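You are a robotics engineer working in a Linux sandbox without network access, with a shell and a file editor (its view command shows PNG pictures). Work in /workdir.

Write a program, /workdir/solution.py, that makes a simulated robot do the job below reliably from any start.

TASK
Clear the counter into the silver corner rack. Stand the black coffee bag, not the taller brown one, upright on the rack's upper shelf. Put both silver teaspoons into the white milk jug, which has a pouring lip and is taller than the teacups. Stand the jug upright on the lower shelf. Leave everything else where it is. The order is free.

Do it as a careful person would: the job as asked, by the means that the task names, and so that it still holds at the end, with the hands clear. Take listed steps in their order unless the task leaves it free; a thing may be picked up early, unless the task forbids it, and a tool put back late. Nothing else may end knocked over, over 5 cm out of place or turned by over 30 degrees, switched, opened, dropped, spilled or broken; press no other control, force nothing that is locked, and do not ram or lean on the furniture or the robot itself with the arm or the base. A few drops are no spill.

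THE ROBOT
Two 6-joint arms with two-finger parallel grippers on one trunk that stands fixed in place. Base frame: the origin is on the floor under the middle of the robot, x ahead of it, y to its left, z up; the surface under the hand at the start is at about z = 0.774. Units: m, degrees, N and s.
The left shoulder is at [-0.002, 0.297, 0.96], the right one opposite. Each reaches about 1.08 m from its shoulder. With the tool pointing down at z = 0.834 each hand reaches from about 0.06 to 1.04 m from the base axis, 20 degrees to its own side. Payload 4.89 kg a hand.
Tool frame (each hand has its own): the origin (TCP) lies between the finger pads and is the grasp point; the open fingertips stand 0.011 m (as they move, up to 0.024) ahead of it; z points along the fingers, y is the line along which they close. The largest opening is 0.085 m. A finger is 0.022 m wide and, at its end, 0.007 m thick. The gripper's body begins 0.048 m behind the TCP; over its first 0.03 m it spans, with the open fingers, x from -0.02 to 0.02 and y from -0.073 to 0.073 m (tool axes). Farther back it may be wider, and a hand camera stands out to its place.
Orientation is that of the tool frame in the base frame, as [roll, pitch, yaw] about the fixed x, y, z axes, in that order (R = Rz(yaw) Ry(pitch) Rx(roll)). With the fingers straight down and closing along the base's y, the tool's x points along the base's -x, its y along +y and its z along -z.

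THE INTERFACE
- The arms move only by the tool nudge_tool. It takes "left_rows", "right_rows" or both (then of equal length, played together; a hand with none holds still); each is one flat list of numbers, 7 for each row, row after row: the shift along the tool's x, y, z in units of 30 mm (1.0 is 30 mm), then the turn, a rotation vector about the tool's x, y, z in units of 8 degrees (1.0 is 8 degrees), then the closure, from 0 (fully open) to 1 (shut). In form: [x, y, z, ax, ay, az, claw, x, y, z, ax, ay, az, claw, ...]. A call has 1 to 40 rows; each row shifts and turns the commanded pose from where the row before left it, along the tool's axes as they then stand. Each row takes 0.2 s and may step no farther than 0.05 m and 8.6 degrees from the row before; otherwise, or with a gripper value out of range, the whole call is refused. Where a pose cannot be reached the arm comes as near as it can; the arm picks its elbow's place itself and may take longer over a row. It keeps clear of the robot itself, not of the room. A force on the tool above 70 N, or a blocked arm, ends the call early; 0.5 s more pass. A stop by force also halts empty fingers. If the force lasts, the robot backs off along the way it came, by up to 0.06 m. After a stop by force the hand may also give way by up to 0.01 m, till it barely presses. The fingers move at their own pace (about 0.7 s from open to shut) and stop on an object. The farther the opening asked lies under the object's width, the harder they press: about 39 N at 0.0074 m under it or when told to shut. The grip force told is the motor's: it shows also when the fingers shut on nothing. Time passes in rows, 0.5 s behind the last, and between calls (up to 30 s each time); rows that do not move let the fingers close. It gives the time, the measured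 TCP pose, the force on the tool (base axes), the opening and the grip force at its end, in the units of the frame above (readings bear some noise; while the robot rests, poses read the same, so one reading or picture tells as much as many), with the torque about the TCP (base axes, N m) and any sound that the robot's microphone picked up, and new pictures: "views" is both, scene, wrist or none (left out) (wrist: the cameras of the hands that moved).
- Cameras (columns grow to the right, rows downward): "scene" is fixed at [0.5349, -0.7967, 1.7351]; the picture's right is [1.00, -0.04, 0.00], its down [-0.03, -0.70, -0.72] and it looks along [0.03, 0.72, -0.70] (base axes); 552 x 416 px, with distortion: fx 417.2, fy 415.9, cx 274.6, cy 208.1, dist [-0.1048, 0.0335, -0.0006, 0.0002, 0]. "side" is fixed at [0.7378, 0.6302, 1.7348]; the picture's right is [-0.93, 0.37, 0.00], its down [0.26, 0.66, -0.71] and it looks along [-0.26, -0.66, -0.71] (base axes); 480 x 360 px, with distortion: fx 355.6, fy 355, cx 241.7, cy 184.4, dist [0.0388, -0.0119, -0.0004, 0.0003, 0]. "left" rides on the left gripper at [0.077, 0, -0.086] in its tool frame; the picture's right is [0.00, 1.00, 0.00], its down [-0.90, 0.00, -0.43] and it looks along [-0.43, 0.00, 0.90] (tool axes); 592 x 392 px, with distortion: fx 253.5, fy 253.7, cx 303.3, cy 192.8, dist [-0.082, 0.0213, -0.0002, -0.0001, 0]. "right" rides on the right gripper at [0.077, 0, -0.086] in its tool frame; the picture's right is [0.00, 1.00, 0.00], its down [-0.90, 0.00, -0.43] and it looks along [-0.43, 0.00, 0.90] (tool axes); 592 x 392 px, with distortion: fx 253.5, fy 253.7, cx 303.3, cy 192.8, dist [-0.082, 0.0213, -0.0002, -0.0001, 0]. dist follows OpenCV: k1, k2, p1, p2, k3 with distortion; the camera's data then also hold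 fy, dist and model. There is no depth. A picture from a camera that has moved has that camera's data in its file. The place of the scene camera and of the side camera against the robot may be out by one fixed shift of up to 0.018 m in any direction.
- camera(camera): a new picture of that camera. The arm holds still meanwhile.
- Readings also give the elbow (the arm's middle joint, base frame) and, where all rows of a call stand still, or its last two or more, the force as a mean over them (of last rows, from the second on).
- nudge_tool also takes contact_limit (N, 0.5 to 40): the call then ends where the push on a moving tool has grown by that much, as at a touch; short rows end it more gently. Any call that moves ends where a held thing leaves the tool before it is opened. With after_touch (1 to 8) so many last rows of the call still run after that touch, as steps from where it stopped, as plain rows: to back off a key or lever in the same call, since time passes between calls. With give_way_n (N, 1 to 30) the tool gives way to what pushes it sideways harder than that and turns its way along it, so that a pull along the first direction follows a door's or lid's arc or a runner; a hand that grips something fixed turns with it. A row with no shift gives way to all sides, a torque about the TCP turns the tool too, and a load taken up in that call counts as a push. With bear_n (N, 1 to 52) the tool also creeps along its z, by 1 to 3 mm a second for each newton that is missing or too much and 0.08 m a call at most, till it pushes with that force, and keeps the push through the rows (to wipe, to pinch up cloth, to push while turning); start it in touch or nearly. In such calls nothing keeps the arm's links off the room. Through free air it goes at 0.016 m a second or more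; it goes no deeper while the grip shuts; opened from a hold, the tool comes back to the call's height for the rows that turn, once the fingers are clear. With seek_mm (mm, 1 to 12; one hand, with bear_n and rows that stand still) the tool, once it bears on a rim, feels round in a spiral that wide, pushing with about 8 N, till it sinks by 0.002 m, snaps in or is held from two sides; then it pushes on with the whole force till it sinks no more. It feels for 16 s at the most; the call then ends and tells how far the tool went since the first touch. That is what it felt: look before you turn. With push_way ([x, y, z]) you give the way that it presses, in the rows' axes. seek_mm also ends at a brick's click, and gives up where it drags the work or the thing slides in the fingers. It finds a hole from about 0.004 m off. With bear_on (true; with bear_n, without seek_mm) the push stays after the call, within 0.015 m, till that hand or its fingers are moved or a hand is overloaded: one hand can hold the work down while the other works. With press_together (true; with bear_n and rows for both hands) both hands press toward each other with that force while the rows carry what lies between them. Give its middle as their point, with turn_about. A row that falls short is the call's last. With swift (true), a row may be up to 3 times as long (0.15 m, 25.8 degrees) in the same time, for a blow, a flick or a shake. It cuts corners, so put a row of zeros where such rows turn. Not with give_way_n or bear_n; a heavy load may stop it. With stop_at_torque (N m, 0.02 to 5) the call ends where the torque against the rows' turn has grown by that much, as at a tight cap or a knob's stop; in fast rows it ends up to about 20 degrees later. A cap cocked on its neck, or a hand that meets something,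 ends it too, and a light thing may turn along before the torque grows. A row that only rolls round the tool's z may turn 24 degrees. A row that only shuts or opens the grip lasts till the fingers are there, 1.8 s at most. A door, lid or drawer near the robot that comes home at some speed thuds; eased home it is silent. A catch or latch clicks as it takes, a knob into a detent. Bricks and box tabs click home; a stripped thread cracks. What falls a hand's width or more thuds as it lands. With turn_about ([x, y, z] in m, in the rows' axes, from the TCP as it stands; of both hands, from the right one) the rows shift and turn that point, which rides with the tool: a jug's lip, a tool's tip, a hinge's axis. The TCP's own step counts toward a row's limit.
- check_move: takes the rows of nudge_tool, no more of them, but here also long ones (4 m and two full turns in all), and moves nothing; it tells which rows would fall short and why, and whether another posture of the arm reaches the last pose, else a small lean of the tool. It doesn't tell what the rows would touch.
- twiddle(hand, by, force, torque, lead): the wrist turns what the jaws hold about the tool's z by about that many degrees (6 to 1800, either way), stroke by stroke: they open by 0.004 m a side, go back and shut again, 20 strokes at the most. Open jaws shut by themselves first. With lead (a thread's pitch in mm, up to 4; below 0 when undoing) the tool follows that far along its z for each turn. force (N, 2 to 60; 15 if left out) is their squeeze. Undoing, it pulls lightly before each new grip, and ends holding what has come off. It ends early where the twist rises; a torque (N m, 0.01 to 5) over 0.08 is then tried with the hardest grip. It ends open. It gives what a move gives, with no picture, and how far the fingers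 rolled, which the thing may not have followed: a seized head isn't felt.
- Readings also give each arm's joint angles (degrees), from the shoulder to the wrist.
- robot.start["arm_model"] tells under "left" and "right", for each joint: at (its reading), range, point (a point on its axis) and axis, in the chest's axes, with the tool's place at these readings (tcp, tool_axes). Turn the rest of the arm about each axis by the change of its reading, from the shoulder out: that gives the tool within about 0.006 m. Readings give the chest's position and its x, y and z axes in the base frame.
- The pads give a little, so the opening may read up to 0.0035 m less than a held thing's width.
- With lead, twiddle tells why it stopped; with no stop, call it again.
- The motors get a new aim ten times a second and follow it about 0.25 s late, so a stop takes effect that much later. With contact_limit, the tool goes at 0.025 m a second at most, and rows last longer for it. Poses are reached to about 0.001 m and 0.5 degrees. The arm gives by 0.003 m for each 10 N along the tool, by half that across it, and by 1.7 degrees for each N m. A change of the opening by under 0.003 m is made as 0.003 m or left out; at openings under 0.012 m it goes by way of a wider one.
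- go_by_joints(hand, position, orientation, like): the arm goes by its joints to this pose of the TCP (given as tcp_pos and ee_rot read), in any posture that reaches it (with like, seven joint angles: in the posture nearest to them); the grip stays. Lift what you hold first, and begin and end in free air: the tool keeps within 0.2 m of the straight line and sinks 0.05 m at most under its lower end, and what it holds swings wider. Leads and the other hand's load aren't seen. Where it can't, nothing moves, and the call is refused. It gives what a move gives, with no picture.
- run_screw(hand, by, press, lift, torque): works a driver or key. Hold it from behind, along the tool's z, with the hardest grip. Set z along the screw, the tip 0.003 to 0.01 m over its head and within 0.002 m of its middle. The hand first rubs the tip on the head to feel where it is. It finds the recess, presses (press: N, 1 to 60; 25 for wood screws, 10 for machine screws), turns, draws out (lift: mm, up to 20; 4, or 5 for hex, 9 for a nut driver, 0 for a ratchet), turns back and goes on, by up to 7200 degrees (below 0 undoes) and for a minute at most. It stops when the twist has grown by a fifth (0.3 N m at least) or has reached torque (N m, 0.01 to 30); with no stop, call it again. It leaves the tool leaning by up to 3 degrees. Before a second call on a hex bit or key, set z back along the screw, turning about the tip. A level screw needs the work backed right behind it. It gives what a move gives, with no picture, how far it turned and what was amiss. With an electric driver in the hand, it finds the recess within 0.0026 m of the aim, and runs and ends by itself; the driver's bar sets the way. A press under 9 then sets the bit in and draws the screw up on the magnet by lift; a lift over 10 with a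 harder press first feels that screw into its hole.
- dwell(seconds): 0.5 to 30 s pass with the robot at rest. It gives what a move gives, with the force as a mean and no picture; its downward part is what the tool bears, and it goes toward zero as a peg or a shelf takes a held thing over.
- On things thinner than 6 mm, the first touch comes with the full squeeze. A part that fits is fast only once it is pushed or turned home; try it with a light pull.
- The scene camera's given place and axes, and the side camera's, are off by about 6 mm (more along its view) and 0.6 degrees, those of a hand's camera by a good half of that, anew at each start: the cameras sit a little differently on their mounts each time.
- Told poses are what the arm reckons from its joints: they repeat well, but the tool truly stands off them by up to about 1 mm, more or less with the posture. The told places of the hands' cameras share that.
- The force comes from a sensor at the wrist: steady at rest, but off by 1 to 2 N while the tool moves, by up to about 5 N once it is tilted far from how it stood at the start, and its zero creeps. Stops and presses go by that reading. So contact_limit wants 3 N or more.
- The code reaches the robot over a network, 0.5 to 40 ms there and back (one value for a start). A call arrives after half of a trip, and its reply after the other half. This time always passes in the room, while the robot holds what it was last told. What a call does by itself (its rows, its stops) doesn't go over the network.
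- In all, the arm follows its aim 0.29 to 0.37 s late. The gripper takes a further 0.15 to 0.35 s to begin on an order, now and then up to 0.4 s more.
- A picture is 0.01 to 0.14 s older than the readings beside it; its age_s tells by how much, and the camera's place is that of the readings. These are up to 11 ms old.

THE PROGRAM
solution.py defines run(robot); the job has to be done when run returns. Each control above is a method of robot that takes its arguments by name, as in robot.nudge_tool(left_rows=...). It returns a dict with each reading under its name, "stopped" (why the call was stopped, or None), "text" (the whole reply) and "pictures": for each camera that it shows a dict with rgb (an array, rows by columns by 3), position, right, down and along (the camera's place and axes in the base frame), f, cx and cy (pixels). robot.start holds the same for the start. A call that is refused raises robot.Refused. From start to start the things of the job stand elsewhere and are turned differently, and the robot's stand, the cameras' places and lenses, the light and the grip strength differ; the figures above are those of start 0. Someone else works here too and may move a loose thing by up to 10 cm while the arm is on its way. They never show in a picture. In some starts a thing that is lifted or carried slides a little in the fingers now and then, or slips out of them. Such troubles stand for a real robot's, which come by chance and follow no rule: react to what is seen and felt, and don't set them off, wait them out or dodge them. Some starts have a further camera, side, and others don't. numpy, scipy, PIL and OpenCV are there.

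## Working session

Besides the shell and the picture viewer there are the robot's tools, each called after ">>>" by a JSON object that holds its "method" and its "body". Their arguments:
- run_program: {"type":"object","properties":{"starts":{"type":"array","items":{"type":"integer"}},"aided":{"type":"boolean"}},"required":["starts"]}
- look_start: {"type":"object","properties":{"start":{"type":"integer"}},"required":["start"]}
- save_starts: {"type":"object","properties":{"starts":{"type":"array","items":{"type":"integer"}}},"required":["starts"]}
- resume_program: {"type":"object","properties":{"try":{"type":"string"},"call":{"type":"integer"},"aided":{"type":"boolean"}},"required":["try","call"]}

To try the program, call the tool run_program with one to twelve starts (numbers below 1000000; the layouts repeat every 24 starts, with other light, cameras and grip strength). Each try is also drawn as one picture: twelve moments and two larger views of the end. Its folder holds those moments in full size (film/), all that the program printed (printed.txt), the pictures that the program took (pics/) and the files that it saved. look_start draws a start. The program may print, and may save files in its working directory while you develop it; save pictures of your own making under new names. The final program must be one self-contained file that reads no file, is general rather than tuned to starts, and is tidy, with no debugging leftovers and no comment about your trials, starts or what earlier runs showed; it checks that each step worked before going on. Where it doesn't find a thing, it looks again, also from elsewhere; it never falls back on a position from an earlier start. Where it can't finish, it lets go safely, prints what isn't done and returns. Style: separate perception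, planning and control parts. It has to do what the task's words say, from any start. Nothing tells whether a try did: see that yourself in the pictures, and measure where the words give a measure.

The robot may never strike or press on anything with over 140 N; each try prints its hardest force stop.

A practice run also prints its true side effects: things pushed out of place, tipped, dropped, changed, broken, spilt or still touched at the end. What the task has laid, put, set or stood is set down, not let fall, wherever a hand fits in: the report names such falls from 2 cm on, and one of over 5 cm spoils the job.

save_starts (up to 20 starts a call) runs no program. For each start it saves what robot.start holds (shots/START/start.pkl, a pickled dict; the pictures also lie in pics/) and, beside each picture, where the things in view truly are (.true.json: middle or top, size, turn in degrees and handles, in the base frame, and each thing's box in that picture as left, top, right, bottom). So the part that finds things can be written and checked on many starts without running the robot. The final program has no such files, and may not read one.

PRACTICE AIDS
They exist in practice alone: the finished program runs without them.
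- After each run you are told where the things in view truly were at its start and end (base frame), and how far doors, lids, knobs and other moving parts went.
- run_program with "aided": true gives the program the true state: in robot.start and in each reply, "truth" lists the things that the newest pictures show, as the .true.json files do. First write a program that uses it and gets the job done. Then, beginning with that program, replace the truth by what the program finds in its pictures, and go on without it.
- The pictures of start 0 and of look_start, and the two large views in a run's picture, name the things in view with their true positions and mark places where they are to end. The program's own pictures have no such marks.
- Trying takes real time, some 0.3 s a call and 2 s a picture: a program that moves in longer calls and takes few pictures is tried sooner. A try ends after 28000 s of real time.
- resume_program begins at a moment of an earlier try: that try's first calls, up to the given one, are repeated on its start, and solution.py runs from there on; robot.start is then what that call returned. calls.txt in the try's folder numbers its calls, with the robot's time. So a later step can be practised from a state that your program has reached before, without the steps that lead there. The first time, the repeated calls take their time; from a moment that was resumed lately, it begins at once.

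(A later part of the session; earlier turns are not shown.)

```bash
cd /workdir && cat dev/parts/55_transfers.py dev/parts/70_control.py
```

```text
# =============================================================================
# Planning: grips, places and transfers
# =============================================================================

LEAST_ROOM = 0.004
BACK_OFF = 0.09     # how far behind a grip the hand stops to look
LIFT = 0.07


@dataclass
class Grips:
    """Ways to hold a thing, as tool poses in its frame."""
    poses: np.ndarray     # while it is carried
    entries: np.ndarray   # the way in, up to where the fingers shut
    exits: np.ndarray     # the way out, from where they open
    costs: np.ndarray
    width: float          # the opening once the fingers have shut
    opening: float        # the opening on the way in and out

    def __getitem__(self, keep):
        return Grips(self.poses[keep], self.entries[keep], self.exits[keep], self.costs[keep], self.width, self.opening)


@dataclass
class Places:
    """Poses in which a thing is taken or left, each with the shifts by which it is carried clear."""
    poses: np.ndarray
    costs: np.ndarray
    ways: np.ndarray

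    def __getitem__(self, keep):
        return Places(self.poses[keep], self.costs[keep], self.ways[keep])


def columns(rows):
    return [np.array(column) for column in zip(*rows)]


def straight_in(pose):
    return [pose @ shift(z=-back) for back in np.linspace(BACK_OFF, 0.0, 4)]


def plain_grip(pose, cost):
    return pose, straight_in(pose), straight_in(pose)[::-1], cost


def hand_room(shape, pose, opening):
    """The clearance between a shape and the hand behind its pads."""
    balls = hand_balls(opening)[PADS.stop:]
    return (shape.distance(apply(pose, balls[:, :3])) - balls[:, 3]).min()


def bag_grips():
    """Grips from either side, deep on the filled belly. The empty top gives way to the hand, but cannot be held."""
    rows = []
    for side, slant, yaw, roll in itertools.product((1, -1), (42, 47, 52, 58, 65, 72), (-8, 0, 8), (0, 180)):
        depth = np.interp(slant, (42, 72), (0.028, 0.038))
        pose = shift(side * (BAG_HALF_WIDTH - depth), 0.004, 0.1) @ turn("z", yaw) @ turn("x", -3) @ turn("y", side * slant)
        pose = pose @ TOOL_DOWN @ turn("z", roll)
        way = [shift(z=up) @ pose @ shift(z=-back) for back, up in ((BACK_OFF, 0.02), (0.055, 0.02), (0.02, 0.018), (0.0, 0.0))]
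        if hand_room(BAG, pose, MAX_OPENING) > -0.014:
            rows.append((pose, way, way[::-1], ((72 - slant) / 20) ** 2 + abs(yaw) / 8))
    return Grips(*columns(rows), width=0.028, opening=MAX_OPENING)


def jug_grips():
    """Grips on the body from the side, with the handle pointing away from the hand."""
    rows = []
    for yaw, pitch, roll, height in itertools.product(range(-45, 46, 15), (22, 30, 38, 50, 62), (0, 180), (0.05, 0.064, 0.078)):
        pose = shift(z=height) @ turn("z", yaw) @ turn("y", 90 + pitch) @ turn("z", roll)
        if hand_room(FULL_JUG, pose, MAX_OPENING) > 0.002:
            rows.append(plain_grip(pose, (yaw / 50) ** 2 + 30 * abs(height - 0.064)))
    return Grips(*columns(rows), width=0.07, opening=MAX_OPENING)


def spoon_grips():
    """Pinches on the stem where it arches off the counter. Those nearer its end reach into the jug."""
    near_end = itertools.product([-0.026], (5, 12, 20, 28, 35), [0], [0])
    near_middle = itertools.product([-0.005], (-30, -15, 0, 15, 30), (-14, 0, 14), (0, 180))
    rows = []
    for along, lean, skew, roll in itertools.chain(near_end, near_middle):
        attitude = turn("x", skew) @ turn("y", -lean) @ turn("x", 180.0) @ turn("z", roll)
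        tips = apply(attitude, box((-FINGER_HALF_WIDTH, FINGER_HALF_WIDTH), (-0.016, 0.016), [fingertip(0.008)]))
        lowest = attitude[:3, :3] @ (-FINGER_HALF_WIDTH * np.sign(np.round(attitude[2, 0], 3)), 0.0, fingertip(0.008))
        pose = shift(along - lowest[0], -lowest[1], 0.001 - tips[:, 2].min()) @ attitude
        rows.append(plain_grip(pose, (lean / 40) ** 2 + abs(skew) / 5 + roll / 180))
    return Grips(*columns(rows), width=0.0075, opening=0.018)


def on_counter(poses, costs=0.0):
    poses = np.reshape(poses, (-1, 4, 4))
    return Places(poses, np.zeros(len(poses)) + costs, np.tile([0 * UP, LIFT * UP], (len(poses), 1, 1)))


def on_shelf(rack, level):
    """Upright poses on a shelf; things come down onto the upper one and in over the rim to the lower."""
    over = (RIM_HEIGHT + 0.022) * UP
    outward = [rack[:3, :3] @ turn("z", yaw)[:3, 0] for yaw in (205, 225, 245)]
    ways = [[0 * UP, over + 0.02 * UP]] if level == "upper" else [[0 * UP, over, over + 0.19 * way] for way in outward]
    rows = []
    for x, y, yaw, way in itertools.product((-0.036, -0.018, 0.0), (-0.036, -0.018, 0.0), range(0, 360, 15), ways):
        rows.append((rack @ shift(x, y, SHELF_HEIGHTS[level]) @ turn("z", yaw), 15 * math.hypot(x, y), way))
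    return Places(*columns(rows))


def in_jug(jug, handle=None):
    """Poses of a spoon that stands on its bowl in the jug, leaning away from the hand.

    If another's handle already leans on the rim, the bowl steps away from it once it is through the neck.
    """
    aside = np.zeros(3) if handle is None else 0.011 * unit((jug[:3, 3] - handle) * (1, 1, 0))
    way = [0 * UP, 0.015 * UP, 0.045 * UP - aside, (0.115 if handle is None else 0.15) * UP - aside]
    rows = []
    for yaw, lean in itertools.product(range(0, 360, 10), (4, 10, 16)):
        pose = shift(*aside) @ jug @ shift(z=0.05) @ turn("z", yaw) @ turn("y", 90 - lean) @ shift(-0.026, 0.0, -0.007)
        rows.append((pose, (lean / 12) ** 2, way))
    return Places(*columns(rows))


def stopovers(scene, near):
    """Poses on bare counter, near and far, where a thing can be put down to be gripped anew."""
    spots = scene.spots[scene.distance(scene.spots + 0.02 * UP) >= FAR]
    chosen = []
    for spot in spots[np.argsort(norm(spots - near, axis=1))]:
        if all(norm(spot - other) > 0.09 for other in chosen):
            chosen.append(spot)
    options = list(itertools.product(chosen[:12], range(0, 360, 30)))
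    return on_counter([shift(*spot) @ turn("z", yaw) for spot, yaw in options], [4 * norm(spot - near) for spot, _ in options])


def crowding(room):
    """The cost of a clearance."""
    return np.where(room > LEAST_ROOM, (0.02 / np.maximum(room, LEAST_ROOM)) ** 2, np.inf)


def way_samples(ways):
    """Shifts along each way, sample by sample."""
    legs = zip(np.moveaxis(ways, 1, 0), np.moveaxis(ways, 1, 0)[1:])
    return np.concatenate([np.linspace(a, b, math.ceil(norm(b - a, axis=1).max() / 0.035) + 1)[1:] for a, b in legs])


def fitting_places(scene, shape, places):
    """The places to which the thing itself can be brought, with the cost of how tight that is."""
    points = apply(places.poses, shape.skin)
    room = scene.distance(points[:, shape.skin[:, 2] > 0.03]).min(1)
    for offset in way_samples(places.ways):
        keep = room > LEAST_ROOM
        room[keep] = np.minimum(room[keep], scene.distance(points[keep] + offset[keep, None]).min(1))
    return replace(places, costs=places.costs + crowding(room))[room > LEAST_ROOM]


def access(space, grips, places, paths):
    """For each place and grip, the cost of the open hand's path there and of carrying the thing clear."""
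    room = np.full((len(places.poses), len(grips.poses)), FAR)
    strain = np.zeros_like(room)
    stops = [(tools, 0 * places.ways[:, 0], grips.opening) for tools in np.moveaxis(paths, 1, 0)]
    stops += [(grips.poses, offset, grips.width) for offset in way_samples(places.ways)] if room.size else []
    for tools, offset, opening in stops:
        i, j = np.nonzero(room > LEAST_ROOM)
        poses = places.poses[i] @ tools[j]
        poses[:, :3, 3] += offset[i]
        joints = space.arm.inverse(poses)
        room[i, j] = np.minimum(room[i, j], space.room(joints, opening))
        strain[i, j] = np.fmax(strain[i, j], space.arm.strain(joints))
    return places.costs[:, None] + crowding(room) + 2 * strain


def taking(space, grips, places):
    return access(space, grips, places, grips.entries) + grips.costs


def leaving(space, grips, places):
    return access(space, grips, places, grips.exits)


@dataclass
class Transfer:
    cost: float
    hand: str = None
    grip: int = None
    stopovers: Places = None  # where the thing goes first, if not straight to its goal


def plan_transfer(spaces, grips, source, goal):
    """The best hand and grip to bring a thing from its source to one of the goal's places."""
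    best = Transfer(np.inf)
    for hand, space in spaces.items():
        costs = taking(space, grips, source)[0]
        order = np.argsort(costs)[:min(80, np.isfinite(costs).sum())]
        costs = costs[order] + leaving(space, grips[order], goal).min(0, initial=np.inf)
        if costs.min(initial=np.inf) < best.cost:
            best = Transfer(costs.min(), hand, order[costs.argmin()])
    return best


def leading_on(spaces, grips, places, goal):
    """The places from which a thing can be brought on to the goal, with the cost of that."""
    costs = np.full(len(places.poses), np.inf)
    for space in spaces.values():
        onward = leaving(space, grips, goal).min(0, initial=np.inf)
        order = np.argsort(onward + grips.costs)[:12]
        costs = np.minimum(costs, (taking(space, grips[order], places) + onward[order]).min(1))
    return replace(places, costs=costs)[np.isfinite(costs)]


def plan_delivery(space, start, grip, places, costs, load, level):
    """The best place to which a load can be carried from the start, and the legs of that carry; else None."""
    costs = costs.copy()
    for _ in range(4):
        if not np.isfinite(costs).any():
            break
        place = places[[costs.argmin()]]
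        end = shift(*place.ways[0, -1]) @ place.poses[0] @ grip.poses[0]
        if level:
            legs = plan_level_carry(space, start, end, grip.width, load)
        else:
            legs = plan_travel(space, *space.arm.inverse(np.array([start, end])), grip.width, load)
        if legs:
            return place, legs
        costs[[gap(pose, place.poses[0])[1] < 40 for pose in places.poses]] = np.inf
    return None


# =============================================================================
# Control
# =============================================================================

ROW_SHIFT, ROW_TURN, ROWS_PER_CALL = 0.03, 8.0, 40
# The longest shift and turn of one row.
BRISK, STEADY, SLOW, CAREFUL, CREEP = (0.042, 7.5), (0.022, 5.0), (0.005, 2.0), (0.002, 1.0), (0.001, 1.0)
LIGHT_TOUCH, FIRM_TOUCH = 3.0, 10.0


class Trouble(Exception):
    """A step did not work out."""


def pace(leg, speed):
    """One pose for each row along a leg, easing in and out."""
    steps = np.array([gap(a, b) for a, b in zip(leg, leg[1:])])
    progress = np.r_[0.0, np.cumsum((steps / speed).max(1) + 1e-9)]
    ramp = 3.0 if speed[0] > SLOW[0] else 1.0
    for count in itertools.count(1):
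        shares = np.minimum(np.minimum(np.arange(count) + 1, count - np.arange(count)) / ramp, 1.0)
        if shares.sum() >= progress[-1]:
            break
    places = np.interp(np.cumsum(shares) / shares.sum() * progress[-1], progress, np.arange(len(leg)))
    firsts = np.minimum(places.astype(int), len(leg) - 2)
    return [leg[i] @ twist(untwist(inv(leg[i]) @ leg[i + 1]) * (place - i)) for i, place in zip(firsts, places)]


class Arm:
    """Moves one arm and reads its sensors."""

    def __init__(self, robot, hand):
        self.robot, self.hand = robot, hand
        self.reading = robot.start
        self.kinematics = Kinematics(hand, robot.start["arm_model"][hand], shift(*robot.start["chest position"]))
        self.asked_opening = self.opening
        self.home = self.kinematics.inverse(self.own(shift(0.37, -0.57, 1.3) @ TOOL_DOWN))

    def own(self, pose):
        """This arm's counterpart of a pose of the right one."""
        return self.kinematics.mirror @ pose @ self.kinematics.mirror

    @property
    def pose(self):
        axes = Rotation.from_euler("xyz", self.reading[f"{self.hand}_ee_rot"], degrees=True).as_matrix()
        return make_pose(axes, self.reading[f"{self.hand}_tcp_pos"])

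    @property
    def joints(self):
        return np.delete(self.reading[f"{self.hand}_joint angles"], 2)

    @property
    def opening(self):
        return min(self.reading[f"{self.hand}_opening"], MAX_OPENING)

    @property
    def squeeze(self):
        return self.reading[f"{self.hand}_grip_force"]

    @property
    def balls(self):
        return self.kinematics.balls(self.joints, self.opening)

    def _play(self, steps, **options):
        """Send tool-frame steps as rows; gives why the robot stopped, or None."""
        closure = 1.0 - self.asked_opening / MAX_OPENING
        rows = [[*(step[:3] / ROW_SHIFT), *(step[3:] / ROW_TURN), closure] for step in steps]
        for first in range(0, len(rows), ROWS_PER_CALL):
            numbers = [float(value) for row in rows[first:first + ROWS_PER_CALL] for value in row]
            try:
                self.reading = self.robot.nudge_tool(**{f"{self.hand}_rows": numbers}, **options)
            except self.robot.Refused as refusal:
                raise Trouble(f"the {self.hand} arm refused a move: {refusal}") from refusal
            if self.reading["stopped"]:
                return self.reading["stopped"]
        return None

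    def _follow(self, legs, speed, touch):
        distance, angle = gap(self.pose, legs[0][0])
        if distance > 0.003 or angle > 1.0:
            legs = [glide(self.pose, legs[0][0]), *legs]
        poses = [self.pose] + [pose for leg in legs for pose in pace(leg, speed)]
        steps = [untwist(inv(a) @ b) for a, b in zip(poses, poses[1:])]
        return self._play(steps, contact_limit=touch) if touch else self._play(steps + [np.zeros(6)])

    def follow(self, legs, speed, guard=None):
        """Follow legs of tool poses to their end. A touch of the guard's force, or any other stop, is trouble."""
        goal = legs[-1][-1]
        stop = self._follow(legs, speed, guard)
        if not stop and 0.002 < gap(self.pose, goal)[0] < 0.04:
            stop = self._follow([glide(self.pose, goal)], SLOW, guard or FIRM_TOUCH)
        if stop or gap(self.pose, goal)[0] > 0.006:
            raise Trouble(stop or f"the {self.hand} arm fell short")

    def move(self, *poses, guard=FIRM_TOUCH):
        """Go slowly and straight from pose to pose."""
        self.follow([glide_through([self.pose, *poses])], SLOW, guard)

    def feel(self, *poses, speed=CREEP):
        """Go from pose to pose up to a light touch; tells whether there was one."""
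        return bool(self._follow([glide_through([self.pose, *poses])], speed, LIGHT_TOUCH))

    def set_opening(self, opening):
        self.asked_opening = float(np.clip(opening, 0.0, MAX_OPENING))
        self._play([np.zeros(6)] * 3)

    def rest(self):
        self.reading = self.robot.dwell(seconds=0.5)
```

```bash
cd /workdir && cat dev/parts/34_things.py dev/parts/30_pictures.py
```

```text
# =============================================================================
# Perception: the things of the job
# =============================================================================

NO_OFFSET = np.zeros((1, 3))


@dataclass
class Fit:
    pose: np.ndarray
    match: float    # how well the outline lies on edges, up to 1
    seen: float     # how many whole outlines the views show together


def edge_match(views, shape, pose, offsets=NO_OFFSET):
    """The match and the seen amount of a shape's outline, for each of some small offsets from a pose."""
    match, seen = np.zeros((2, len(offsets)))
    for view in views:
        if view.sees(apply(pose, shape.skin[::3])).any():
            edges = outline(view, shape, pose)
            edges = edges[::len(edges.points) // 100 + 1]
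            pixels = view.project(apply(pose, edges.points) + offsets[:, None])
            clear = sample(view.clear, pixels) > 0.99
            match += (clear * (sample(view.edges, pixels) * doubled(edges.normals)).sum(-1)).mean(1)
            seen += clear.mean(1)
    return match / (seen + 0.1), seen


def best_match(views, shape, poses, offsets=NO_OFFSET):
    """The best of some poses, each moved by each of the offsets."""
    matches = np.array([edge_match(views, shape, pose, offsets)[0] for pose in poses])
    i, j = np.unravel_index(matches.argmax(), matches.shape)
    return shift(*offsets[j]) @ poses[i]


def fit_edges(views, shape, pose_of, freedoms, reaches=(4, 3, 2, 2), polarity=0):
    """Draw an outline onto the pictures' edges; pose_of takes as many values, each of a likely size of 1."""
    values = np.zeros(freedoms)
    views = [view for view in views if view.sees(apply(pose_of(values), shape.skin[::3])).any()]
    for reach in reaches:
        matrix, pull = np.eye(freedoms), -values
        for view in views:
            more = edge_equations(view, pose_of, values, outline(view, shape, pose_of(values)), polarity, reach)
            matrix, pull = matrix + 0.2 * more[0], pull + 0.2 * more[1]
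        values = values + np.linalg.solve(matrix, pull)
    match, seen = edge_match(views, shape, pose_of(values))
    return Fit(pose_of(values), match[0], seen[0])


def fit_standing(views, shape, pose, **options):
    def moved(values):
        return shift(*values[:3] * (0.01, 0.01, 0.0005)) @ pose @ turn("z", 10 * values[3])

    return fit_edges(views, shape, moved, 4, **options)


def fit_held(views, shape, tool, hold, play):
    """The fit of a thing that may have sunk in the fingers and turned between them; play tells by about how much."""
    views = [view.no_finer_than(0.0005 + 0.006 * shape.middle[2], tool[:3, 3]) for view in views]
    turned = tool @ turn("y", span(3 * play[4], play[4] / 3)) @ inv(hold)
    start = inv(tool) @ best_match(views, shape, turned, np.outer(np.linspace(-4, 1, 21) * play[0], UP))
    return fit_edges(views, shape, lambda values: tool @ twist(values * play) @ start, 6)


def level_offsets(reach, step):
    return lattice(span(reach, step), span(reach, step), [0.0]).reshape(-1, 3)


def average(views, images, points):
    """The mean of the views' images at points, which tends to 0 where few views see them."""
    total = count = 0
    batches = np.array_split(points, points.size // 100000 + 1)
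    for view, image in zip(views, images):
        pixels = np.concatenate([np.float32(view.project(batch)) for batch in batches])
        clear = sample(view.clear, pixels).reshape(points.shape[:-1] + (1,) * (image.ndim - 2))
        total, count = total + clear * sample(image, pixels), count + clear
    return total / (count + 0.2)


def peaks(scores, places, count, apart):
    """The indices of the highest scores whose places are some way apart."""
    scores, places = scores.ravel().copy(), places.reshape(-1, 3)
    for _ in range(count):
        if scores.max(initial=0) <= 0:
            return
        index = scores.argmax()
        yield index
        scores[norm(places - places[index], axis=1) < apart] = 0


def overlap(shape, pose, other):
    """Whether two poses of a shape cannot be those of two things."""
    return (shape.distance(apply(inv(pose) @ other, shape.skin)) < 0.005).mean() > 0.3


def distinct(fits, shape):
    """The fits, best first, without those that lie on a better one."""
    kept = []
    for fit in sorted(fits, key=lambda fit: -fit.match):
        if not any(overlap(shape, other.pose, fit.pose) for other in kept):
            kept.append(fit)
    return kept


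SEARCH_STEP = 0.003
TEXTURE_NOISE = 0.07


def search_area(middle, reach):
    """A grid of places at the middle's height."""
    return middle + lattice(span(reach[0], SEARCH_STEP), span(reach[1], SEARCH_STEP), [0.0])[:, :, 0]


def spoon_look(points, gleam):
    """How a lying spoon shows in a view's texture at points of its frame, and where that can be relied on.

    The stem gleams more or less (0 to 1), a soft shadow runs round stem and bowl, and a highlight wanders in the bowl.
    """
    x, y = points[..., 0], points[..., 1]
    stem = np.hypot(x - np.clip(x, -0.066, 0.022), y)
    bowl = np.hypot((x - 0.047) / 0.0255, y / 0.018)
    shadow = np.maximum(np.interp(x, (-0.07, -0.02), (0.3, 0.7)) * bell(stem / 0.012), 0.8 * bell((bowl / 1.3) ** 2))
    light = gleam * bell(stem / 0.0036) - shadow
    busy = np.maximum((0.25 + 0.75 * gleam) * bell(stem / (0.014 - 0.005 * gleam)), bell((bowl / 1.24) ** 1.5))
    near = (stem < 0.024) | (bowl < 1.9)
    return np.stack([light, busy], axis=-1), np.stack([near & (bowl > 0.8), near], axis=-1)


def spoon_match(views, poses):
    """The correlation of the views with a lying spoon's look, for an array of poses."""
    points = lattice(span(0.096, 0.003), span(0.034, 0.002), [0.0]).reshape(-1, 3)
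    points[:, 2] = np.interp(points[:, 0], (-0.07, 0.005, 0.02, 0.035), (0.002, 0.012, 0.013, 0.007))
    looks, near = spoon_look(points, np.array([[0.2], [0.55], [1.0]]))
    looks, points, near = looks[:, None, near[:, 1]], apply(poses, points[near[:, 1]]), near[near[:, 1]]
    weights = np.any([view.sees(points) for view in views], axis=0)[..., None] * near / near.sum(0)

    def centred(values):
        return values - (weights * values).sum(-2, keepdims=True) / (weights.sum(-2, keepdims=True) + 1e-9)

    looks, seen = centred(looks), centred(average(views, [view.texture for view in views], points))
    spreads = (weights * looks ** 2).sum(-2) * ((weights * seen ** 2).sum(-2) + TEXTURE_NOISE ** 2)
    return ((weights * looks * seen).sum(-2) / np.sqrt(spreads + 1e-9) * weights.sum(-2) ** 0.25).mean(-1).max(0)


def fit_spoon(views, pose):
    views = [view for view in views if view.sees(apply(pose, SPOON.skin)).any()] or views[:1]
    for step in (0.002, 0.001, 0.0004):
        moves = lattice(span(4 * step, 2 * step), span(step, step), span(1200 * step, 1200 * step)).reshape(-1, 3)
        poses = np.array([pose @ shift(x, y) @ turn("z", yaw) for x, y, yaw in moves])
        matches = spoon_match(views, poses)
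        pose = poses[matches.argmax()]
    return Fit(pose, matches.max(), sum(view.sees(apply(pose, SPOON.skin)).mean() for view in views))


def track_spoon(views, pose):
    fit = fit_spoon(views, pose)
    return replace(fit, pose=fit_standing(views, SPOON, fit.pose).pose)


def find_spoons(views, area):
    """Fits of a spoon wherever the counter looks most like one, best first."""
    seen = average(views, [view.texture for view in views], area + SPOON.middle)
    yaws = np.arange(0, 360, 8)
    looks, nears = spoon_look(apply(turn("z", -yaws)[:, None], search_area(np.zeros(3), (0.096, 0.096))), 0.55)
    scores = np.zeros((len(yaws), area.size // 3), np.float32)
    for i, channel in itertools.product(range(len(yaws)), range(2)):
        image, look, near = seen[..., channel], looks[i, ..., channel], nears[i, ..., channel]
        mean = near / near.sum()
        variance = cv2.filter2D(image ** 2, -1, mean) - cv2.filter2D(image, -1, mean) ** 2
        product = cv2.filter2D(image, -1, (look - look[near].mean()) / look[near].std() * mean)
        scores[i] += (product / np.sqrt(variance + TEXTURE_NOISE ** 2)).ravel() / 2
    guesses = [shift(*area.reshape(-1, 3)[index]) @ turn("z", yaws[scores[:, index].argmax()])
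               for index in peaks(scores.max(0) - 0.25, area, 6, 0.05)]
    return distinct([fit for fit in (fit_spoon(views, guess) for guess in guesses) if fit.match > 0.61], SPOON)


def find_handle(views, jug):
    """The fit of a spoon that leans in the jug, by its handle over the rim."""
    options = lattice(np.arange(0.0, 360.0, 4.0), (0.019, 0.023, 0.027, 0.031), (8, 13, 18, 23, 28), span(12, 6)).reshape(-1, 4)
    azimuth, radius, lean, skew = options.T
    at_rim = np.tile(shift(z=JUG.mouth[0, 2]), (len(options), 1, 1))
    at_rim[:, 0, 3] = radius
    poses = jug @ turn("z", azimuth) @ at_rim @ turn("x", skew) @ turn("y", 90 + lean) @ shift(0.028, 0.0, -0.007)
    points = apply(poses, lattice(np.linspace(-0.066, -0.022, 12), (-0.003, 0.003), [0.007]).reshape(-1, 3))
    match, seen = np.zeros((2, len(poses)))
    for view in views:
        pixels = view.project(points)
        clear = sample(view.clear, pixels)
        match -= (clear * (sample(view.edges, pixels) * doubled(unit(pixels[:, -2] - pixels[:, 0]))[:, None]).sum(-1)).mean(1)
        seen += clear.mean(1)
    best = np.argmax(match / (seen + 0.3))
    return Fit(poses[best], match[best] / (seen[best] + 0.1), seen[best])


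def track_jug(views, pose):
    views = [view.no_finer_than(0.0009, pose[:3, 3]) for view in views]
    return fit_standing(views, JUG, best_match(views, JUG, [pose], level_offsets(0.006, 0.002)))


def find_jugs(views, area):
    """Fits of the jug wherever something of its height and shape stands, best first."""
    column = area[:, :, None] + np.outer((0.02, 0.05, 0.09), UP)
    spots = area[average(views, (1 - view.plain for view in views), column).mean(-1) > 0.5]
    tiles = np.unique(np.floor(spots / 0.1), axis=0, return_inverse=True)[1].ravel()
    scores, fits = np.zeros(len(spots)), []
    for tile in np.unique(tiles):
        here = spots[tiles == tile]
        scores[tiles == tile] = edge_match(views, JUG_BODY, shift(*here.mean(0)), here - here.mean(0))[0]
    for index in peaks(scores, spots, 4, 0.03):
        body = fit_standing(views, JUG_BODY, shift(*spots[index])).pose
        fits.append(fit_standing(views, JUG, best_match(views, JUG, body @ turn("z", np.arange(0, 360, 7.5)))))
    return distinct([fit for fit in fits if fit.match > 0.36 and fit.seen > 1.2], JUG)


def redness(views, pose):
    """How much the red outweighs the green on a bag's body."""
    body = apply(pose, box(span(0.02, 0.01), span(0.01, 0.01), np.arange(0.03, 0.14, 0.02)))
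    red, green, blue = np.median(average(views, (view.rgb / view.white for view in views), body), axis=0)
    return 3 * (red - green) / (red + green + blue + 1e-3)


def track_bag(views, pose):
    """The black bag's fit. It may have slumped a little; the pose is the one that puts its belly right."""
    views = [view.no_finer_than(0.0013, pose[:3, 3]) for view in views]
    start = best_match(views, BAG, pose @ turn("z", span(5, 5)), level_offsets(0.012, 0.003))

    def slumped(values):
        shear = np.eye(4)
        shear[:3, 2] += values[3:] * (0.01, 0.03, 0.01)
        return start @ shift(*values[:2] * 0.01) @ turn("z", 8 * values[2]) @ shear

    fit = fit_edges(views, BAG, slumped, 6, (5, 4, 3, 2), polarity=1)
    upright = shift(z=pose[2, 3]) @ turn("z", bearing(fit.pose[:3, 0]))
    x, y, _ = apply(fit.pose, BAG_BELLY) - apply(upright, BAG_BELLY)
    return replace(fit, pose=shift(x, y) @ upright)


def find_bags(views, area, shape=BAG):
    """Fits of the black or of the brown bag wherever something dark and tall stands, best first."""
    area = area[::2, ::2]
    column = area[:, :, None] + np.outer((0.03, 0.07, 0.11, 0.15), UP)
    dark = blur(average(views, (np.clip((0.85 - view.grey) / 0.3, 0, 1) for view in views), column).mean(-1), 3.0)
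    fits = []
    for index in peaks(dark - 0.3, area, 7, 0.08):
        guesses = shift(*area.reshape(-1, 3)[index]) @ turn("z", np.arange(0, 360, 7.5))
        fits.append(fit_standing(views, shape, best_match(views, shape, guesses, level_offsets(0.036, 0.004)), polarity=1))
    fits = [fit for fit in fits if fit.match > 0.3 and fit.seen > 0.9]
    return distinct([fit for fit in fits if (redness(views, fit.pose) > 0.11) == (shape is BROWN_BAG)], shape)


# =============================================================================
# Perception: pictures and outlines
# =============================================================================

def blur(image, sigma):
    return cv2.GaussianBlur(image, (0, 0), sigma)


def bell(x):
    return np.exp(-x * x)


def disc(radius):
    return cv2.getStructuringElement(cv2.MORPH_ELLIPSE, (2 * radius + 1, 2 * radius + 1))


def sample(image, pixels, outside=0.0):
    """The image's interpolated values at an array of (column, row) places."""
    places = np.asarray(pixels, np.float32).reshape(-1, 2)
    rows = np.resize(places, (len(places) // 1024 + 1, 1024, 2))
    values = cv2.remap(image, rows, None, cv2.INTER_LINEAR, borderValue=(outside,) * 4)
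    return values.reshape((-1,) + image.shape[2:])[:len(places)].reshape(np.shape(pixels)[:-1] + image.shape[2:])


def gradient(grey, sigma):
    """The brightness gradient per pixel, relative to the brightness there."""
    level = np.log(blur(grey, sigma) + 0.5) * 1.5
    return np.dstack([cv2.Sobel(level, -1, 1, 0, scale=0.125), cv2.Sobel(level, -1, 0, 1, scale=0.125)])


def large_patches(mask, size):
    """The mask without its connected patches under that size."""
    labels, _ = ndimage.label(mask, np.ones((3,) * mask.ndim))
    return mask * (np.bincount(labels[labels > 0], minlength=1) >= size)[labels]


def doubled(vectors):
    x, y = vectors[..., 0], vectors[..., 1]
    return np.stack([x * x - y * y, 2 * x * y], axis=-1)


@dataclass
class Lens:
    focal: np.ndarray
    centre: np.ndarray
    distortion: np.ndarray

    @classmethod
    def of(cls, picture):
        return cls(np.array([picture["f"], picture.get("fy", picture["f"])]), np.array([picture["cx"], picture["cy"]]) - 0.5,
                   np.asarray(picture.get("dist", np.zeros(5)), float))

    def project(self, points):
        """Pixels of points in the camera's frame; those beside or behind it land far outside."""
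        depth = np.maximum(points[..., 2], 1e-3)
        x, y = points[..., 0] / depth, points[..., 1] / depth
        k1, k2, p1, p2, k3 = self.distortion
        r2 = np.minimum(x * x + y * y, 3.0)
        gain = 1 + r2 * (k1 + r2 * (k2 + r2 * k3)) + 2 * np.clip(p1 * y + p2 * x, -0.1, 0.1)
        return np.stack([x * gain + p2 * r2, y * gain + p1 * r2], -1).clip(-20, 20) * self.focal + self.centre


class View:
    """A picture with its camera's pose, and these maps of it:

    clear: 1 where nothing known hides what is looked for;
    grey: the brightness relative to the counter and the walls, whose colour is white;
    slope: the brightness gradient;
    edges: its direction as a doubled angle, of length 0 where it is smooth and 1 on a clear edge;
    texture: how much lighter it is than its surroundings (-1 to 1), and how busy (0 to 1);
    plain: 1 on wide, smooth and light surfaces.
    """

    def __init__(self, rgb, lens, pose):
        self.rgb, self.lens, self.pose = np.asarray(rgb), lens, pose
        rgb = np.float32(rgb)
        self.clear = np.ones(rgb.shape[:2], np.float32)
        grey = rgb.mean(2)
        low, high = np.percentile(grey[::4, ::4], (50, 85))
        self.white = np.maximum(rgb[(grey >= low) & (grey <= high)].mean(0), 1e-3)
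        self.grey = (rgb / self.white).mean(2)
        self.slope = gradient(self.grey, 0.8)
        steepness = norm(self.slope, axis=2, keepdims=True)
        grain = np.median(steepness[self.grey > 0.7])
        self.edges = blur(doubled(self.slope) / (steepness ** 2 + (0.01 + 2 * grain) ** 2), 0.8)
        around = cv2.medianBlur(np.clip(self.grey * 150, 1, 255).astype(np.uint8), 61).astype(np.float32) / 150
        self.texture = np.dstack([np.tanh((blur(self.grey, 0.6) - around) / (0.1 + 0.1 * around)), np.minimum(steepness / 0.1, 1)])
        smooth = (norm(gradient(self.grey, 1.3), axis=2) < 0.006 + 1.2 * grain) & (blur(self.grey, 1.5) > 0.55)
        self.plain = cv2.dilate(large_patches(cv2.morphologyEx(np.float32(smooth), cv2.MORPH_OPEN, disc(3)), 1200), disc(3))

    @property
    def eye(self):
        return self.pose[:3, 3]

    def project(self, points):
        return self.lens.project((points - self.eye) @ self.pose[:3, :3])

    def sees(self, points):
        return sample(self.clear, self.project(points)) > 0.99

    def cover(self, parts):
        """The mask of what convex parts, given in the base frame, cover."""
        mask = np.zeros(self.grey.shape, np.uint8)
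        for part in parts:
            ahead = part[(part - self.eye) @ self.pose[:3, 2] > 0.01]
            if len(ahead) > 2:
                hull = cv2.convexHull(np.round(self.project(ahead) * 16).astype(np.int32))
                cv2.fillConvexPoly(mask, hull, 1, shift=4)
        return mask

    def behind(self, parts, margin=3):
        """This view without what the convex parts hide."""
        view = copy.copy(self)
        view.clear = self.clear * (cv2.dilate(self.cover(parts), disc(margin)) == 0)
        return view

    def no_finer_than(self, size, target):
        """This view, shrunk until a pixel covers at least that size at the target."""
        if norm(target - self.eye) / self.lens.focal[0] >= size or len(self.grey) < 150:
            return self
        lens = replace(self.lens, focal=self.lens.focal / 2, centre=self.lens.centre / 2)
        view = View(cv2.pyrDown(np.float32(self.rgb)), lens, self.pose)
        view.clear = cv2.erode(self.clear, disc(2))[::2, ::2].copy()
        return view.no_finer_than(size, target)


def unhidden(views, things, target):
    """The views without what the things hide of a target."""
    parts = [part for thing in things for part in thing.parts]
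    return [view.behind([part for part in parts if norm(part.mean(0) - view.eye) < norm(target - view.eye)]) for view in views]


@dataclass
class Outline:
    """Places where a thing shows an edge in one view."""
    points: np.ndarray    # in the thing's frame
    normals: np.ndarray   # outward, in the picture

    def __getitem__(self, keep):
        return Outline(self.points[keep], self.normals[keep])


def trace(view, pose, corners, spacing):
    """Evenly spaced points round a convex part's silhouette, their normals, and its sides as lines."""
    pixels = view.project(apply(pose, corners))
    hull = cv2.convexHull(pixels.astype(np.float32), returnPoints=False)[:, 0]
    hull = np.r_[hull, hull[0]]
    sides = np.diff(pixels[hull], axis=0)
    normals = unit(sides)[:, ::-1] * (1, -1)
    ends = np.r_[0.0, np.cumsum(norm(sides, axis=1) + 1e-9)]
    along = np.arange(spacing / 2, ends[-1], max(spacing, ends[-1] / 400))
    side = np.searchsorted(ends, along) - 1
    share = ((along - ends[side]) / np.diff(ends)[side])[:, None]
    points = corners[hull[side]] * (1 - share) + corners[hull[side + 1]] * share
    return points, normals[side], np.c_[normals, -(normals * pixels[hull[:-1]]).sum(1)]


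def outline(view, shape, pose, spacing=2.5):
    """The edges that a shape in this pose would show."""
    traces = [trace(view, pose, part, spacing) for part in shape.parts]
    points, normals = (np.vstack([t[k] for t in traces]) for k in (0, 1))
    beside = view.project(apply(pose, points)) + 0.8 * normals
    keep = np.all([(beside @ lines[:, :2].T + lines[:, 2]).max(1) > 0 for _, _, lines in traces], axis=0)
    if len(traces) > 1:
        points, normals = points[keep], normals[keep]
    if shape.mouth is not None and unit(view.eye - apply(pose, shape.mouth.mean(0))) @ pose[:3, 2] > 0.25:
        more = trace(view, pose, shape.mouth, spacing)
        points, normals = np.vstack([points, more[0]]), np.vstack([normals, more[1]])
    return Outline(points, normals)


def nearest_edges(view, pixels, normals, polarity, reach):
    """Search along each normal for an edge: its offset in pixels and a weight from 0 to 1.

    Polarity is 1 where it is brighter outside, -1 where it is darker and 0 where either may be.
    """
    offsets = span(reach + 0.5, 0.5)
    places = pixels[:, None] + offsets[:, None] * normals[:, None]
    rise = (sample(view.slope, places) * normals[:, None]).sum(-1)
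    polarity = np.reshape(polarity, (-1, 1))
    strength = np.abs(rise) * (1 - np.abs(polarity) * (rise * polarity < 0))
    before, here, after = strength[:, :-2], strength[:, 1:-1], strength[:, 2:]
    peak = (here >= before) & (here > after) & (sample(view.clear, places)[:, 1:-1] > 0.99)
    merit = peak * here ** 2 / (here ** 2 + 0.03 ** 2)
    best = (np.arange(len(pixels)), (merit * here ** 0.3 * bell(offsets[1:-1] / reach)).argmax(1))
    bend = np.minimum(before[best] - 2 * here[best] + after[best], -1e-6)
    return offsets[best[1] + 1] + np.clip(0.25 * (before[best] - after[best]) / bend, -0.25, 0.25), merit[best]


def edge_equations(view, pose_of, values, edges, polarity, reach):
    """Normal equations that draw an outline, placed by pose_of(values), onto the picture's edges."""
    pixels = view.project(apply(pose_of(values), edges.points))
    miss, weight = nearest_edges(view, pixels, edges.normals, polarity, reach)
    moved = view.project(apply(np.array([pose_of(values + step) for step in 0.01 * np.eye(len(values))]), edges.points))
    jacobian = ((moved - pixels) * edges.normals).sum(-1) / 0.01
    weight = weight / (1 + (miss / (0.3 * reach)) ** 2)
    return (jacobian * weight) @ jacobian.T, (jacobian * weight) @ miss
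```

```bash
cd /workdir && cat dev/parts/20_shapes.py dev/parts/50_space.py
```

```text
# =============================================================================
# Shapes
# =============================================================================

FAR = 0.08    # distances beyond this do not matter


def box(xs, ys, zs):
    return lattice(xs, ys, zs).reshape(-1, 3)


def ring(radius, z, count=24):
    angle = np.linspace(0.0, 2 * math.pi, count, endpoint=False)
    return np.c_[radius * np.cos(angle), radius * np.sin(angle), np.full(count, z)]


def loft(sections):
    """The convex parts between each cross-section and the next."""
    return [np.vstack(pair) for pair in zip(sections, sections[1:])]


def pouch(half_width, profile):
    """A bag from its (height, back, front) profile."""
    return np.vstack([box((-half_width, half_width), (back, front), [z]) for z, back, front in profile])


@dataclass(eq=False)
class Shape:
    """A rigid thing as convex parts; its origin lies on the surface that it normally stands on."""
    name: str
    parts: list
    mouth: np.ndarray = None

    @cached_property
    def corners(self):
        return np.vstack(self.parts)

    @cached_property
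    def middle(self):
        return np.array([0.0, 0.0, self.corners[:, 2].max() / 2])

    def cells(self, border):
        """A grid round the shape: which cells are filled, the first one's place, and their size."""
        step = max(0.0025, np.ptp(self.corners, axis=0).min() / 60)
        low, high = self.corners.min(0) - border, self.corners.max(0) + border
        filled = np.zeros(((high - low) / step + 2).astype(int), bool)
        for part in self.parts:
            first, last = ((np.array([part.min(0), part.max(0)]) - low) / step + 0.5).astype(int)
            cells = box(*map(np.arange, first, last + 1))
            for plane in ConvexHull(part).equations:
                cells = cells[(low + step * cells) @ plane[:3] + plane[3] < step / 2]
            filled[tuple(cells.T)] = True
        return filled, low, step

    @cached_property
    def distance(self):
        return DistanceField(*self.cells(0.04))

    @cached_property
    def skin(self):
        """Points all over the surface, about a centimetre apart."""
        filled, low, step = self.cells(0.005)
        points = np.vstack([self.corners, low + step * np.argwhere(filled & ~ndimage.binary_erosion(filled))])
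        return points[np.unique(np.round(points / 0.012), axis=0, return_index=True)[1]]

    def resting(self, attitude):
        """The pose in which the shape, so turned, touches z = 0 with its middle over the origin."""
        x, y, _ = apply(attitude, self.middle)
        return shift(-x, -y, -apply(attitude, self.corners)[:, 2].min()) @ attitude


@dataclass(eq=False)
class Thing:
    shape: Shape
    pose: np.ndarray

    @property
    def middle(self):
        return apply(self.pose, self.shape.middle)

    @property
    def parts(self):
        return [apply(self.pose, part) for part in self.shape.parts]

    def distance(self, points):
        result = np.full(points.shape[:-1], FAR)
        corners = apply(self.pose, self.shape.corners)
        near = ((points > corners.min(0) - FAR) & (points < corners.max(0) + FAR)).all(-1)
        result[near] = self.shape.distance(apply(inv(self.pose), points[near]))
        return result


def jug_shape():
    """The handle points along +x and the lip along -x."""
    belly = [(0.0265, 0.0), (0.0325, 0.010), (0.0365, 0.022), (0.0375, 0.034), (0.0365, 0.046), (0.0335, 0.060)]
    neck = [belly[-1], (0.0300, 0.076), (0.0295, 0.088), (0.0312, 0.0975)]
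    lip = np.array([(-0.0385, 0.003, 0.099), (-0.0385, -0.003, 0.099), (-0.020, 0.024, 0.0975),
                    (-0.020, -0.024, 0.0975), (-0.0295, 0.0, 0.082)])
    loop = np.array([(0.035, 0.028), (0.049, 0.032), (0.062, 0.043), (0.071, 0.056), (0.0725, 0.068),
                     (0.067, 0.080), (0.056, 0.088), (0.043, 0.089), (0.029, 0.082)])
    across = unit(np.gradient(loop, axis=0))[:, ::-1] * (1, -1)
    section = ring(1.0, 0.0, 8)
    handle = [np.c_[x + 0.0045 * a * section[:, 0], 0.007 * section[:, 1], z + 0.0045 * b * section[:, 0]]
              for (x, z), (a, b) in zip(loop, across)]
    parts = [np.vstack([ring(*level) for level in belly]), *loft([ring(*level) for level in neck])]
    mouth = ring(0.0268, 0.0965)
    return Shape("milk jug", parts + [lip] + loft(handle), mouth), Shape("jug's body", parts, mouth)


def spoon_shape():
    """The bowl points along +x."""
    stem = [(-0.070, 0.0036, 0.002), (-0.045, 0.0038, 0.0045), (-0.02, 0.0034, 0.008), (0.005, 0.0024, 0.012),
            (0.020, 0.0022, 0.013), (0.029, 0.0045, 0.011)]
    oval = ring(1.0, 0.0, 20)
    bowl = np.vstack([oval * (0.0220, 0.0145, 0.0) + (0.048, 0.0, 0.008), oval * (0.008, 0.005, 0.0) + (0.047, 0.0, 0.0)])
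    return Shape("teaspoon", [bowl] + loft([box([x], (-w, w), (z - 0.001, z + 0.001)) for x, w, z in stem]))


# The rack's frame has its origin on the counter under the middle of the shelves, with the
# straight sides towards +x (the wall) and +y.
SHELF_HEIGHTS = {"lower": 0.0135, "upper": 0.2635}
RACK_CORNER = np.array([0.105, 0.105])
RACK_RADIUS = 0.259
RIM_HEIGHT = 0.044
# The middles of the flowers that are punched into each shelf.
FLOWERS = np.array([(-110.8, 71.2), (-47.7, 57.8), (12.5, 68.3), (70.2, 68.9), (-92.2, 9.3), (-27.0, -0.1),
                    (36.1, 13.4), (78.6, -26.3), (-49.7, -47.5), (26.5, -41.7), (8.8, -92.0), (71.1, -109.4)]) / 1000


def rack_shape():
    arc = np.radians(np.linspace(183.0, 267.0, 15))
    edge = RACK_CORNER + np.vstack([(0.0, 0.0), (0.012 - RACK_RADIUS, 0.0), RACK_RADIUS * np.c_[np.cos(arc), np.sin(arc)],
                                    (0.0, 0.012 - RACK_RADIUS), (0.0, 0.0)])
    top = SHELF_HEIGHTS["upper"] + RIM_HEIGHT
    parts = [box((x - 0.008, x + 0.008), (0.104, 0.109), (0.0, top)) for x in (-0.108, 0.058)]
    parts.append(box((0.104, 0.109), (-0.098, -0.082), (0.0, top)))
    parts.append(box((-0.112, 0.062), (0.104, 0.109), (top, top + 0.05)))
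    for z in SHELF_HEIGHTS.values():
        parts.append(np.vstack([box([x], [y], (z - 0.002, z)) for x, y in edge]))
        parts += loft([np.vstack([box([x * k], [y * k], (z, z + RIM_HEIGHT)) for k in (1.0, 0.98)]) for x, y in edge])
    return Shape("corner rack", parts)


JUG, JUG_BODY = jug_shape()
FULL_JUG = Shape("milk jug", JUG.parts + loft([ring(0.026, 0.097), ring(0.034, 0.143)]))   # with room for the spoons
RIMLESS_JUG = Shape("milk jug", [part for part in JUG.parts if part[:, 2].max() < 0.08 or part[:, 0].min() > 0])
SPOON = spoon_shape()
SPOON_END = (-0.07, 0.0, 0.002)
RACK = rack_shape()
# A bag's printed front faces +y; its sealed top edge runs along x, above the front.
BAG_HALF_WIDTH = 0.0592
BAG_BELLY = (0.0, 0.003, 0.1)
BAG = Shape("black coffee bag", [pouch(BAG_HALF_WIDTH, [(0.0, -0.043, 0.029), (0.05, -0.042, 0.035), (0.097, -0.036, 0.040),
                                                        (0.16, -0.002, 0.044), (0.232, 0.043, 0.045)])])
BROWN_BAG = Shape("brown coffee bag", [pouch(0.052, [(0.0, -0.044, 0.035), (0.06, -0.046, 0.040), (0.12, -0.040, 0.043),
                                                     (0.19, -0.01, 0.045), (0.278, 0.040, 0.044)])])


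# =============================================================================
# Planning: free space, paths and viewpoints
# =============================================================================

WANTED_ROOM = 0.035


@dataclass
class Scene:
    """What is known of the room."""
    counter: float = ROUGH_COUNTER_HEIGHT
    wall: np.ndarray = None          # a pose on the wall whose x axis points into it
    things: list = field(default_factory=list)
    clutter: DistanceField = None    # to whatever else stands on the counter
    spots: np.ndarray = None         # places with bare counter all round

    def without(self, *things):
        return replace(self, things=[thing for thing in self.things if thing not in things])

    def distance(self, points):
        """The distance to the nearest obstacle other than the counter's top."""
        x, y, z = np.moveaxis(points, -1, 0)
        beam = np.maximum(x - 0.17, z - 0.80)
        mast = np.hypot(x + 0.06, y) - 0.07
        result = np.minimum(np.minimum(beam, mast), FAR)
        if self.wall is not None:
            result = np.minimum(result, (self.wall[:3, 3] - points) @ self.wall[:3, 0])
        if self.clutter is not None:
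            low = z < self.counter + 0.2
            result[low] = np.minimum(result[low], self.clutter(points[low]))
        for thing in self.things:
            result = np.minimum(result, thing.distance(points))
        return result


class Sweep:
    """The room that an arm takes up in some postures."""

    def __init__(self, arm, postures):
        postures = np.reshape(postures, (-1, 6))
        centres, radii = arm.balls(postures[~np.isnan(postures).any(1)], MAX_OPENING)
        sizes = np.ceil(radii / 0.02) * 0.02
        self.trees = {size: KDTree(centres[:, sizes == size].reshape(-1, 3)) for size in np.unique(sizes)}

    def distance(self, points):
        return np.min([tree.query(points, distance_upper_bound=0.3)[0] - size for size, tree in self.trees.items()], axis=0)


@dataclass
class Space:
    """The scene as one arm meets it, with the other arm standing still."""
    scene: Scene
    arm: Kinematics
    other: Sweep = None

    def replacing(self, thing, *others):
        return replace(self, scene=replace(self.scene, things=[*self.scene.without(thing).things, *others]))

    def room(self, joints, opening, load=None):
        """The least clearance of the arm, and of a load's points (tool frame), for an array of postures."""
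        result = np.full(joints.shape[:-1], -1.0)
        valid = ~np.isnan(joints).any(-1)
        postures = joints[valid]
        if len(postures):
            batches = np.array_split(postures, len(postures) // 200 + 1)
            result[valid] = np.concatenate([self._room(batch, opening, load) for batch in batches])
        return result

    def _room(self, joints, opening, load):
        centres, radii = self.arm.balls(joints, opening)
        room = self.scene.distance(centres)
        room = np.where(room < FAR, room - radii, FAR)
        above = centres[..., 2] - self.scene.counter - radii
        above[:, PADS] += 0.02

        def some(which):
            return centres[:, which], radii[which]

        room = np.min([np.minimum(room, above).min(1),
                       ball_gap(*some(HAND_BODY), *some(LINKS)),
                       ball_gap(*some(CAMERA), *some(WRIST)),
                       ball_gap(*some(slice(LINKS.start)), self.arm.base[None, :3, 3], np.array([0.195]))], axis=0)
        if self.other is not None:
            room = np.minimum(room, (self.other.distance(centres[:, PADS.stop::2]) - radii[PADS.stop::2]).min(1) - 0.06)
        if load is not None:
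            points = apply(self.arm.forward(joints), load)
            room = np.minimum(room, np.minimum(self.scene.distance(points), points[..., 2] - self.scene.counter + 0.01).min(1))
        return room


def ball_gap(centres, radii, other_centres, other_radii):
    """The least gap between two sets of balls, for an array of such sets."""
    between = centres[..., :, None, :] - other_centres[..., None, :, :]
    return (np.sqrt(np.einsum("...i,...i", between, between)) - radii[:, None] - other_radii).min((-1, -2))


def find_path(start, goal, room, low, high):
    """Waypoints from start to goal that keep clear, or None (two random trees, then shortcuts).

    The coordinates are scaled to act like metres; room(points) gives the clearance at each.
    """
    ends = np.array([start, goal])
    end_room = room(ends)
    rng = np.random.default_rng(0)

    def free(a, b):
        points = np.linspace(a, b, int(norm(b - a) / 0.012) + 2)
        eased = (end_room - 0.004 + 0.12 * norm(points[:, None] - ends, axis=2)).min(1)
        return bool((room(points) >= np.minimum(eased, WANTED_ROOM)).all())

    def grow(tree, target, reach):
        route = min(tree, key=lambda route: norm(route[-1] - target))
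        way = target - route[-1]
        point = route[-1] + way * min(1.0, reach / max(norm(way), 1e-9))
        if not free(route[-1], point):
            return False
        tree.append(route + [point])
        return True

    if end_room.min() <= -1.0:
        return None
    if free(start, goal):
        return [start, goal]
    trees = [[start]], [[goal]]
    for attempt in range(500):
        one, two = trees[attempt % 2], trees[1 - attempt % 2]
        if grow(one, rng.uniform(low, high), rng.choice([0.05, 0.12, 0.25])) and grow(two, one[-1][-1], np.inf):
            break
    else:
        return None
    path = trees[0][-1] + trees[1][-1][-2::-1]
    for _ in range(12):
        for i in range(len(path) - 2, 0, -1):
            if free(path[i - 1], path[i + 1]):
                del path[i]
                continue
            between = path[i - 1] + rng.uniform() * (path[i + 1] - path[i - 1])
            point = path[i] + rng.uniform(0.0, 0.6, len(start)) * (between - path[i])
            if free(path[i - 1], point) and free(point, path[i + 1]):
                path[i] = point
    return path


JOINT_LEVERS = np.radians([0.7, 0.7, 0.5, 0.3, 0.3, 0.12])


def plan_travel(space, start, goal, opening, load=None):
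    """Legs of tool poses that take the arm from one posture to another, or None."""
    if np.isnan([start, goal]).any():
        return None
    low = np.maximum(np.minimum(start, goal) - 35, space.arm.limits[:, 0])
    high = np.minimum(np.maximum(start, goal) + 35, space.arm.limits[:, 1])
    path = find_path(start * JOINT_LEVERS, goal * JOINT_LEVERS, lambda points: space.room(points / JOINT_LEVERS, opening, load),
                     low * JOINT_LEVERS, high * JOINT_LEVERS)
    return path and [space.arm.forward(np.linspace(a, b, int(norm(b - a) / 0.01) + 2) / JOINT_LEVERS)
                     for a, b in zip(path, path[1:])]


def plan_level_carry(space, start, goal, opening, load):
    """Legs of tool poses from start to goal that turn a load about the vertical alone, or None."""
    lever = math.radians(0.2)
    joints = space.arm.inverse(np.array([start, goal]))
    if np.isnan(joints).any():
        return None
    change = goal[:3, :3] @ start[:3, :3].T
    swing = (joints[1] - joints[0]) @ (1, 0, 0, 0, 0, -1) * space.arm.mirror[1, 1]
    yaw = swing + wrap(bearing((change[0, 0] + change[1, 1], change[1, 0] - change[0, 1])) - swing)

    def poses(points):
        result = turn("z", points[:, 3] / lever) @ start
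        result[:, :3, 3] = points[:, :3]
        return result

    ends = np.array([np.r_[start[:3, 3], 0.0], np.r_[goal[:3, 3], yaw * lever]])
    path = find_path(*ends, lambda points: space.room(space.arm.inverse(poses(points)), opening, load),
                     ends.min(0) - (0.2, 0.2, 0.0, 0.1), ends.max(0) + (0.2, 0.2, 0.15, 0.1))
    if path is None:
        return None
    legs = [poses(np.linspace(a, b, int(norm(b - a) / 0.01) + 2)) for a, b in zip(path, path[1:])]
    return legs + [glide(legs[-1][-1], goal)]


def aim_camera(target, azimuth, slant, distance, roll):
    """Tool poses that show the target in the part of the picture that the fingers leave free."""
    back = np.zeros(np.shape(distance) + (4, 4)) + np.eye(4)
    back[..., 2, 3] = -distance
    towards = shift(*target) @ turn("z", azimuth) @ turn("y", 180.0 + slant)
    return towards @ back @ turn("z", roll) @ turn("x", -13.0) @ inv(HAND_CAMERA)


@dataclass
class Sight:
    """What a camera is to see, and from where at best."""
    marks: np.ndarray
    distance: float
    slant: float              # from the vertical
    subjects: tuple = ()      # the things that the marks lie in
    shunned: tuple = ()       # points from whose direction not to look
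    screen: Sweep = None      # what will come to stand in the way


def plan_viewpoints(space, joints, opening, sight):
    """(cost, posture) for the best few looks."""
    target = sight.marks.mean(0)
    options = lattice(np.arange(0.0, 360.0, 15.0), np.arange(5.0, 80.0, 12.0), sight.distance * np.array([1.0, 1.25, 1.6]),
                      np.arange(0.0, 360.0, 90.0)).reshape(-1, 4)
    tools = aim_camera(target, *options.T)
    postures = space.arm.inverse(tools)
    keep = space.room(postures, opening) > 0.03
    options, postures, eyes = options[keep], postures[keep], (tools[keep] @ HAND_CAMERA)[:, :3, 3]
    rays = sight.marks[:, None] + np.linspace(0.05, 0.95, 60)[:, None] * (eyes[:, None, None] - sight.marks[:, None])
    hidden = replace(space.scene.without(*sight.subjects), clutter=None).distance(rays).min(-1) < 0.004
    if sight.screen is not None:
        hidden |= sight.screen.distance(rays[:, :, ::4]).min(-1) < 0.0
    cost = (5 * hidden.mean(-1) + np.abs(options[:, 1] - sight.slant) / 25 + 2 * (options[:, 2] / sight.distance - 1)
            + norm((postures - joints) * JOINT_LEVERS, axis=1) + 0.5 * space.arm.strain(postures))
    for point in sight.shunned:
        apart = np.degrees(np.arccos(np.clip(unit(eyes - target) @ unit(point - target), -1, 1)))
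        cost += 3 * np.clip(1 - apart / 55, 0, 1)
    return [(cost[i], postures[i]) for i in np.argsort(cost)[:3]]
```

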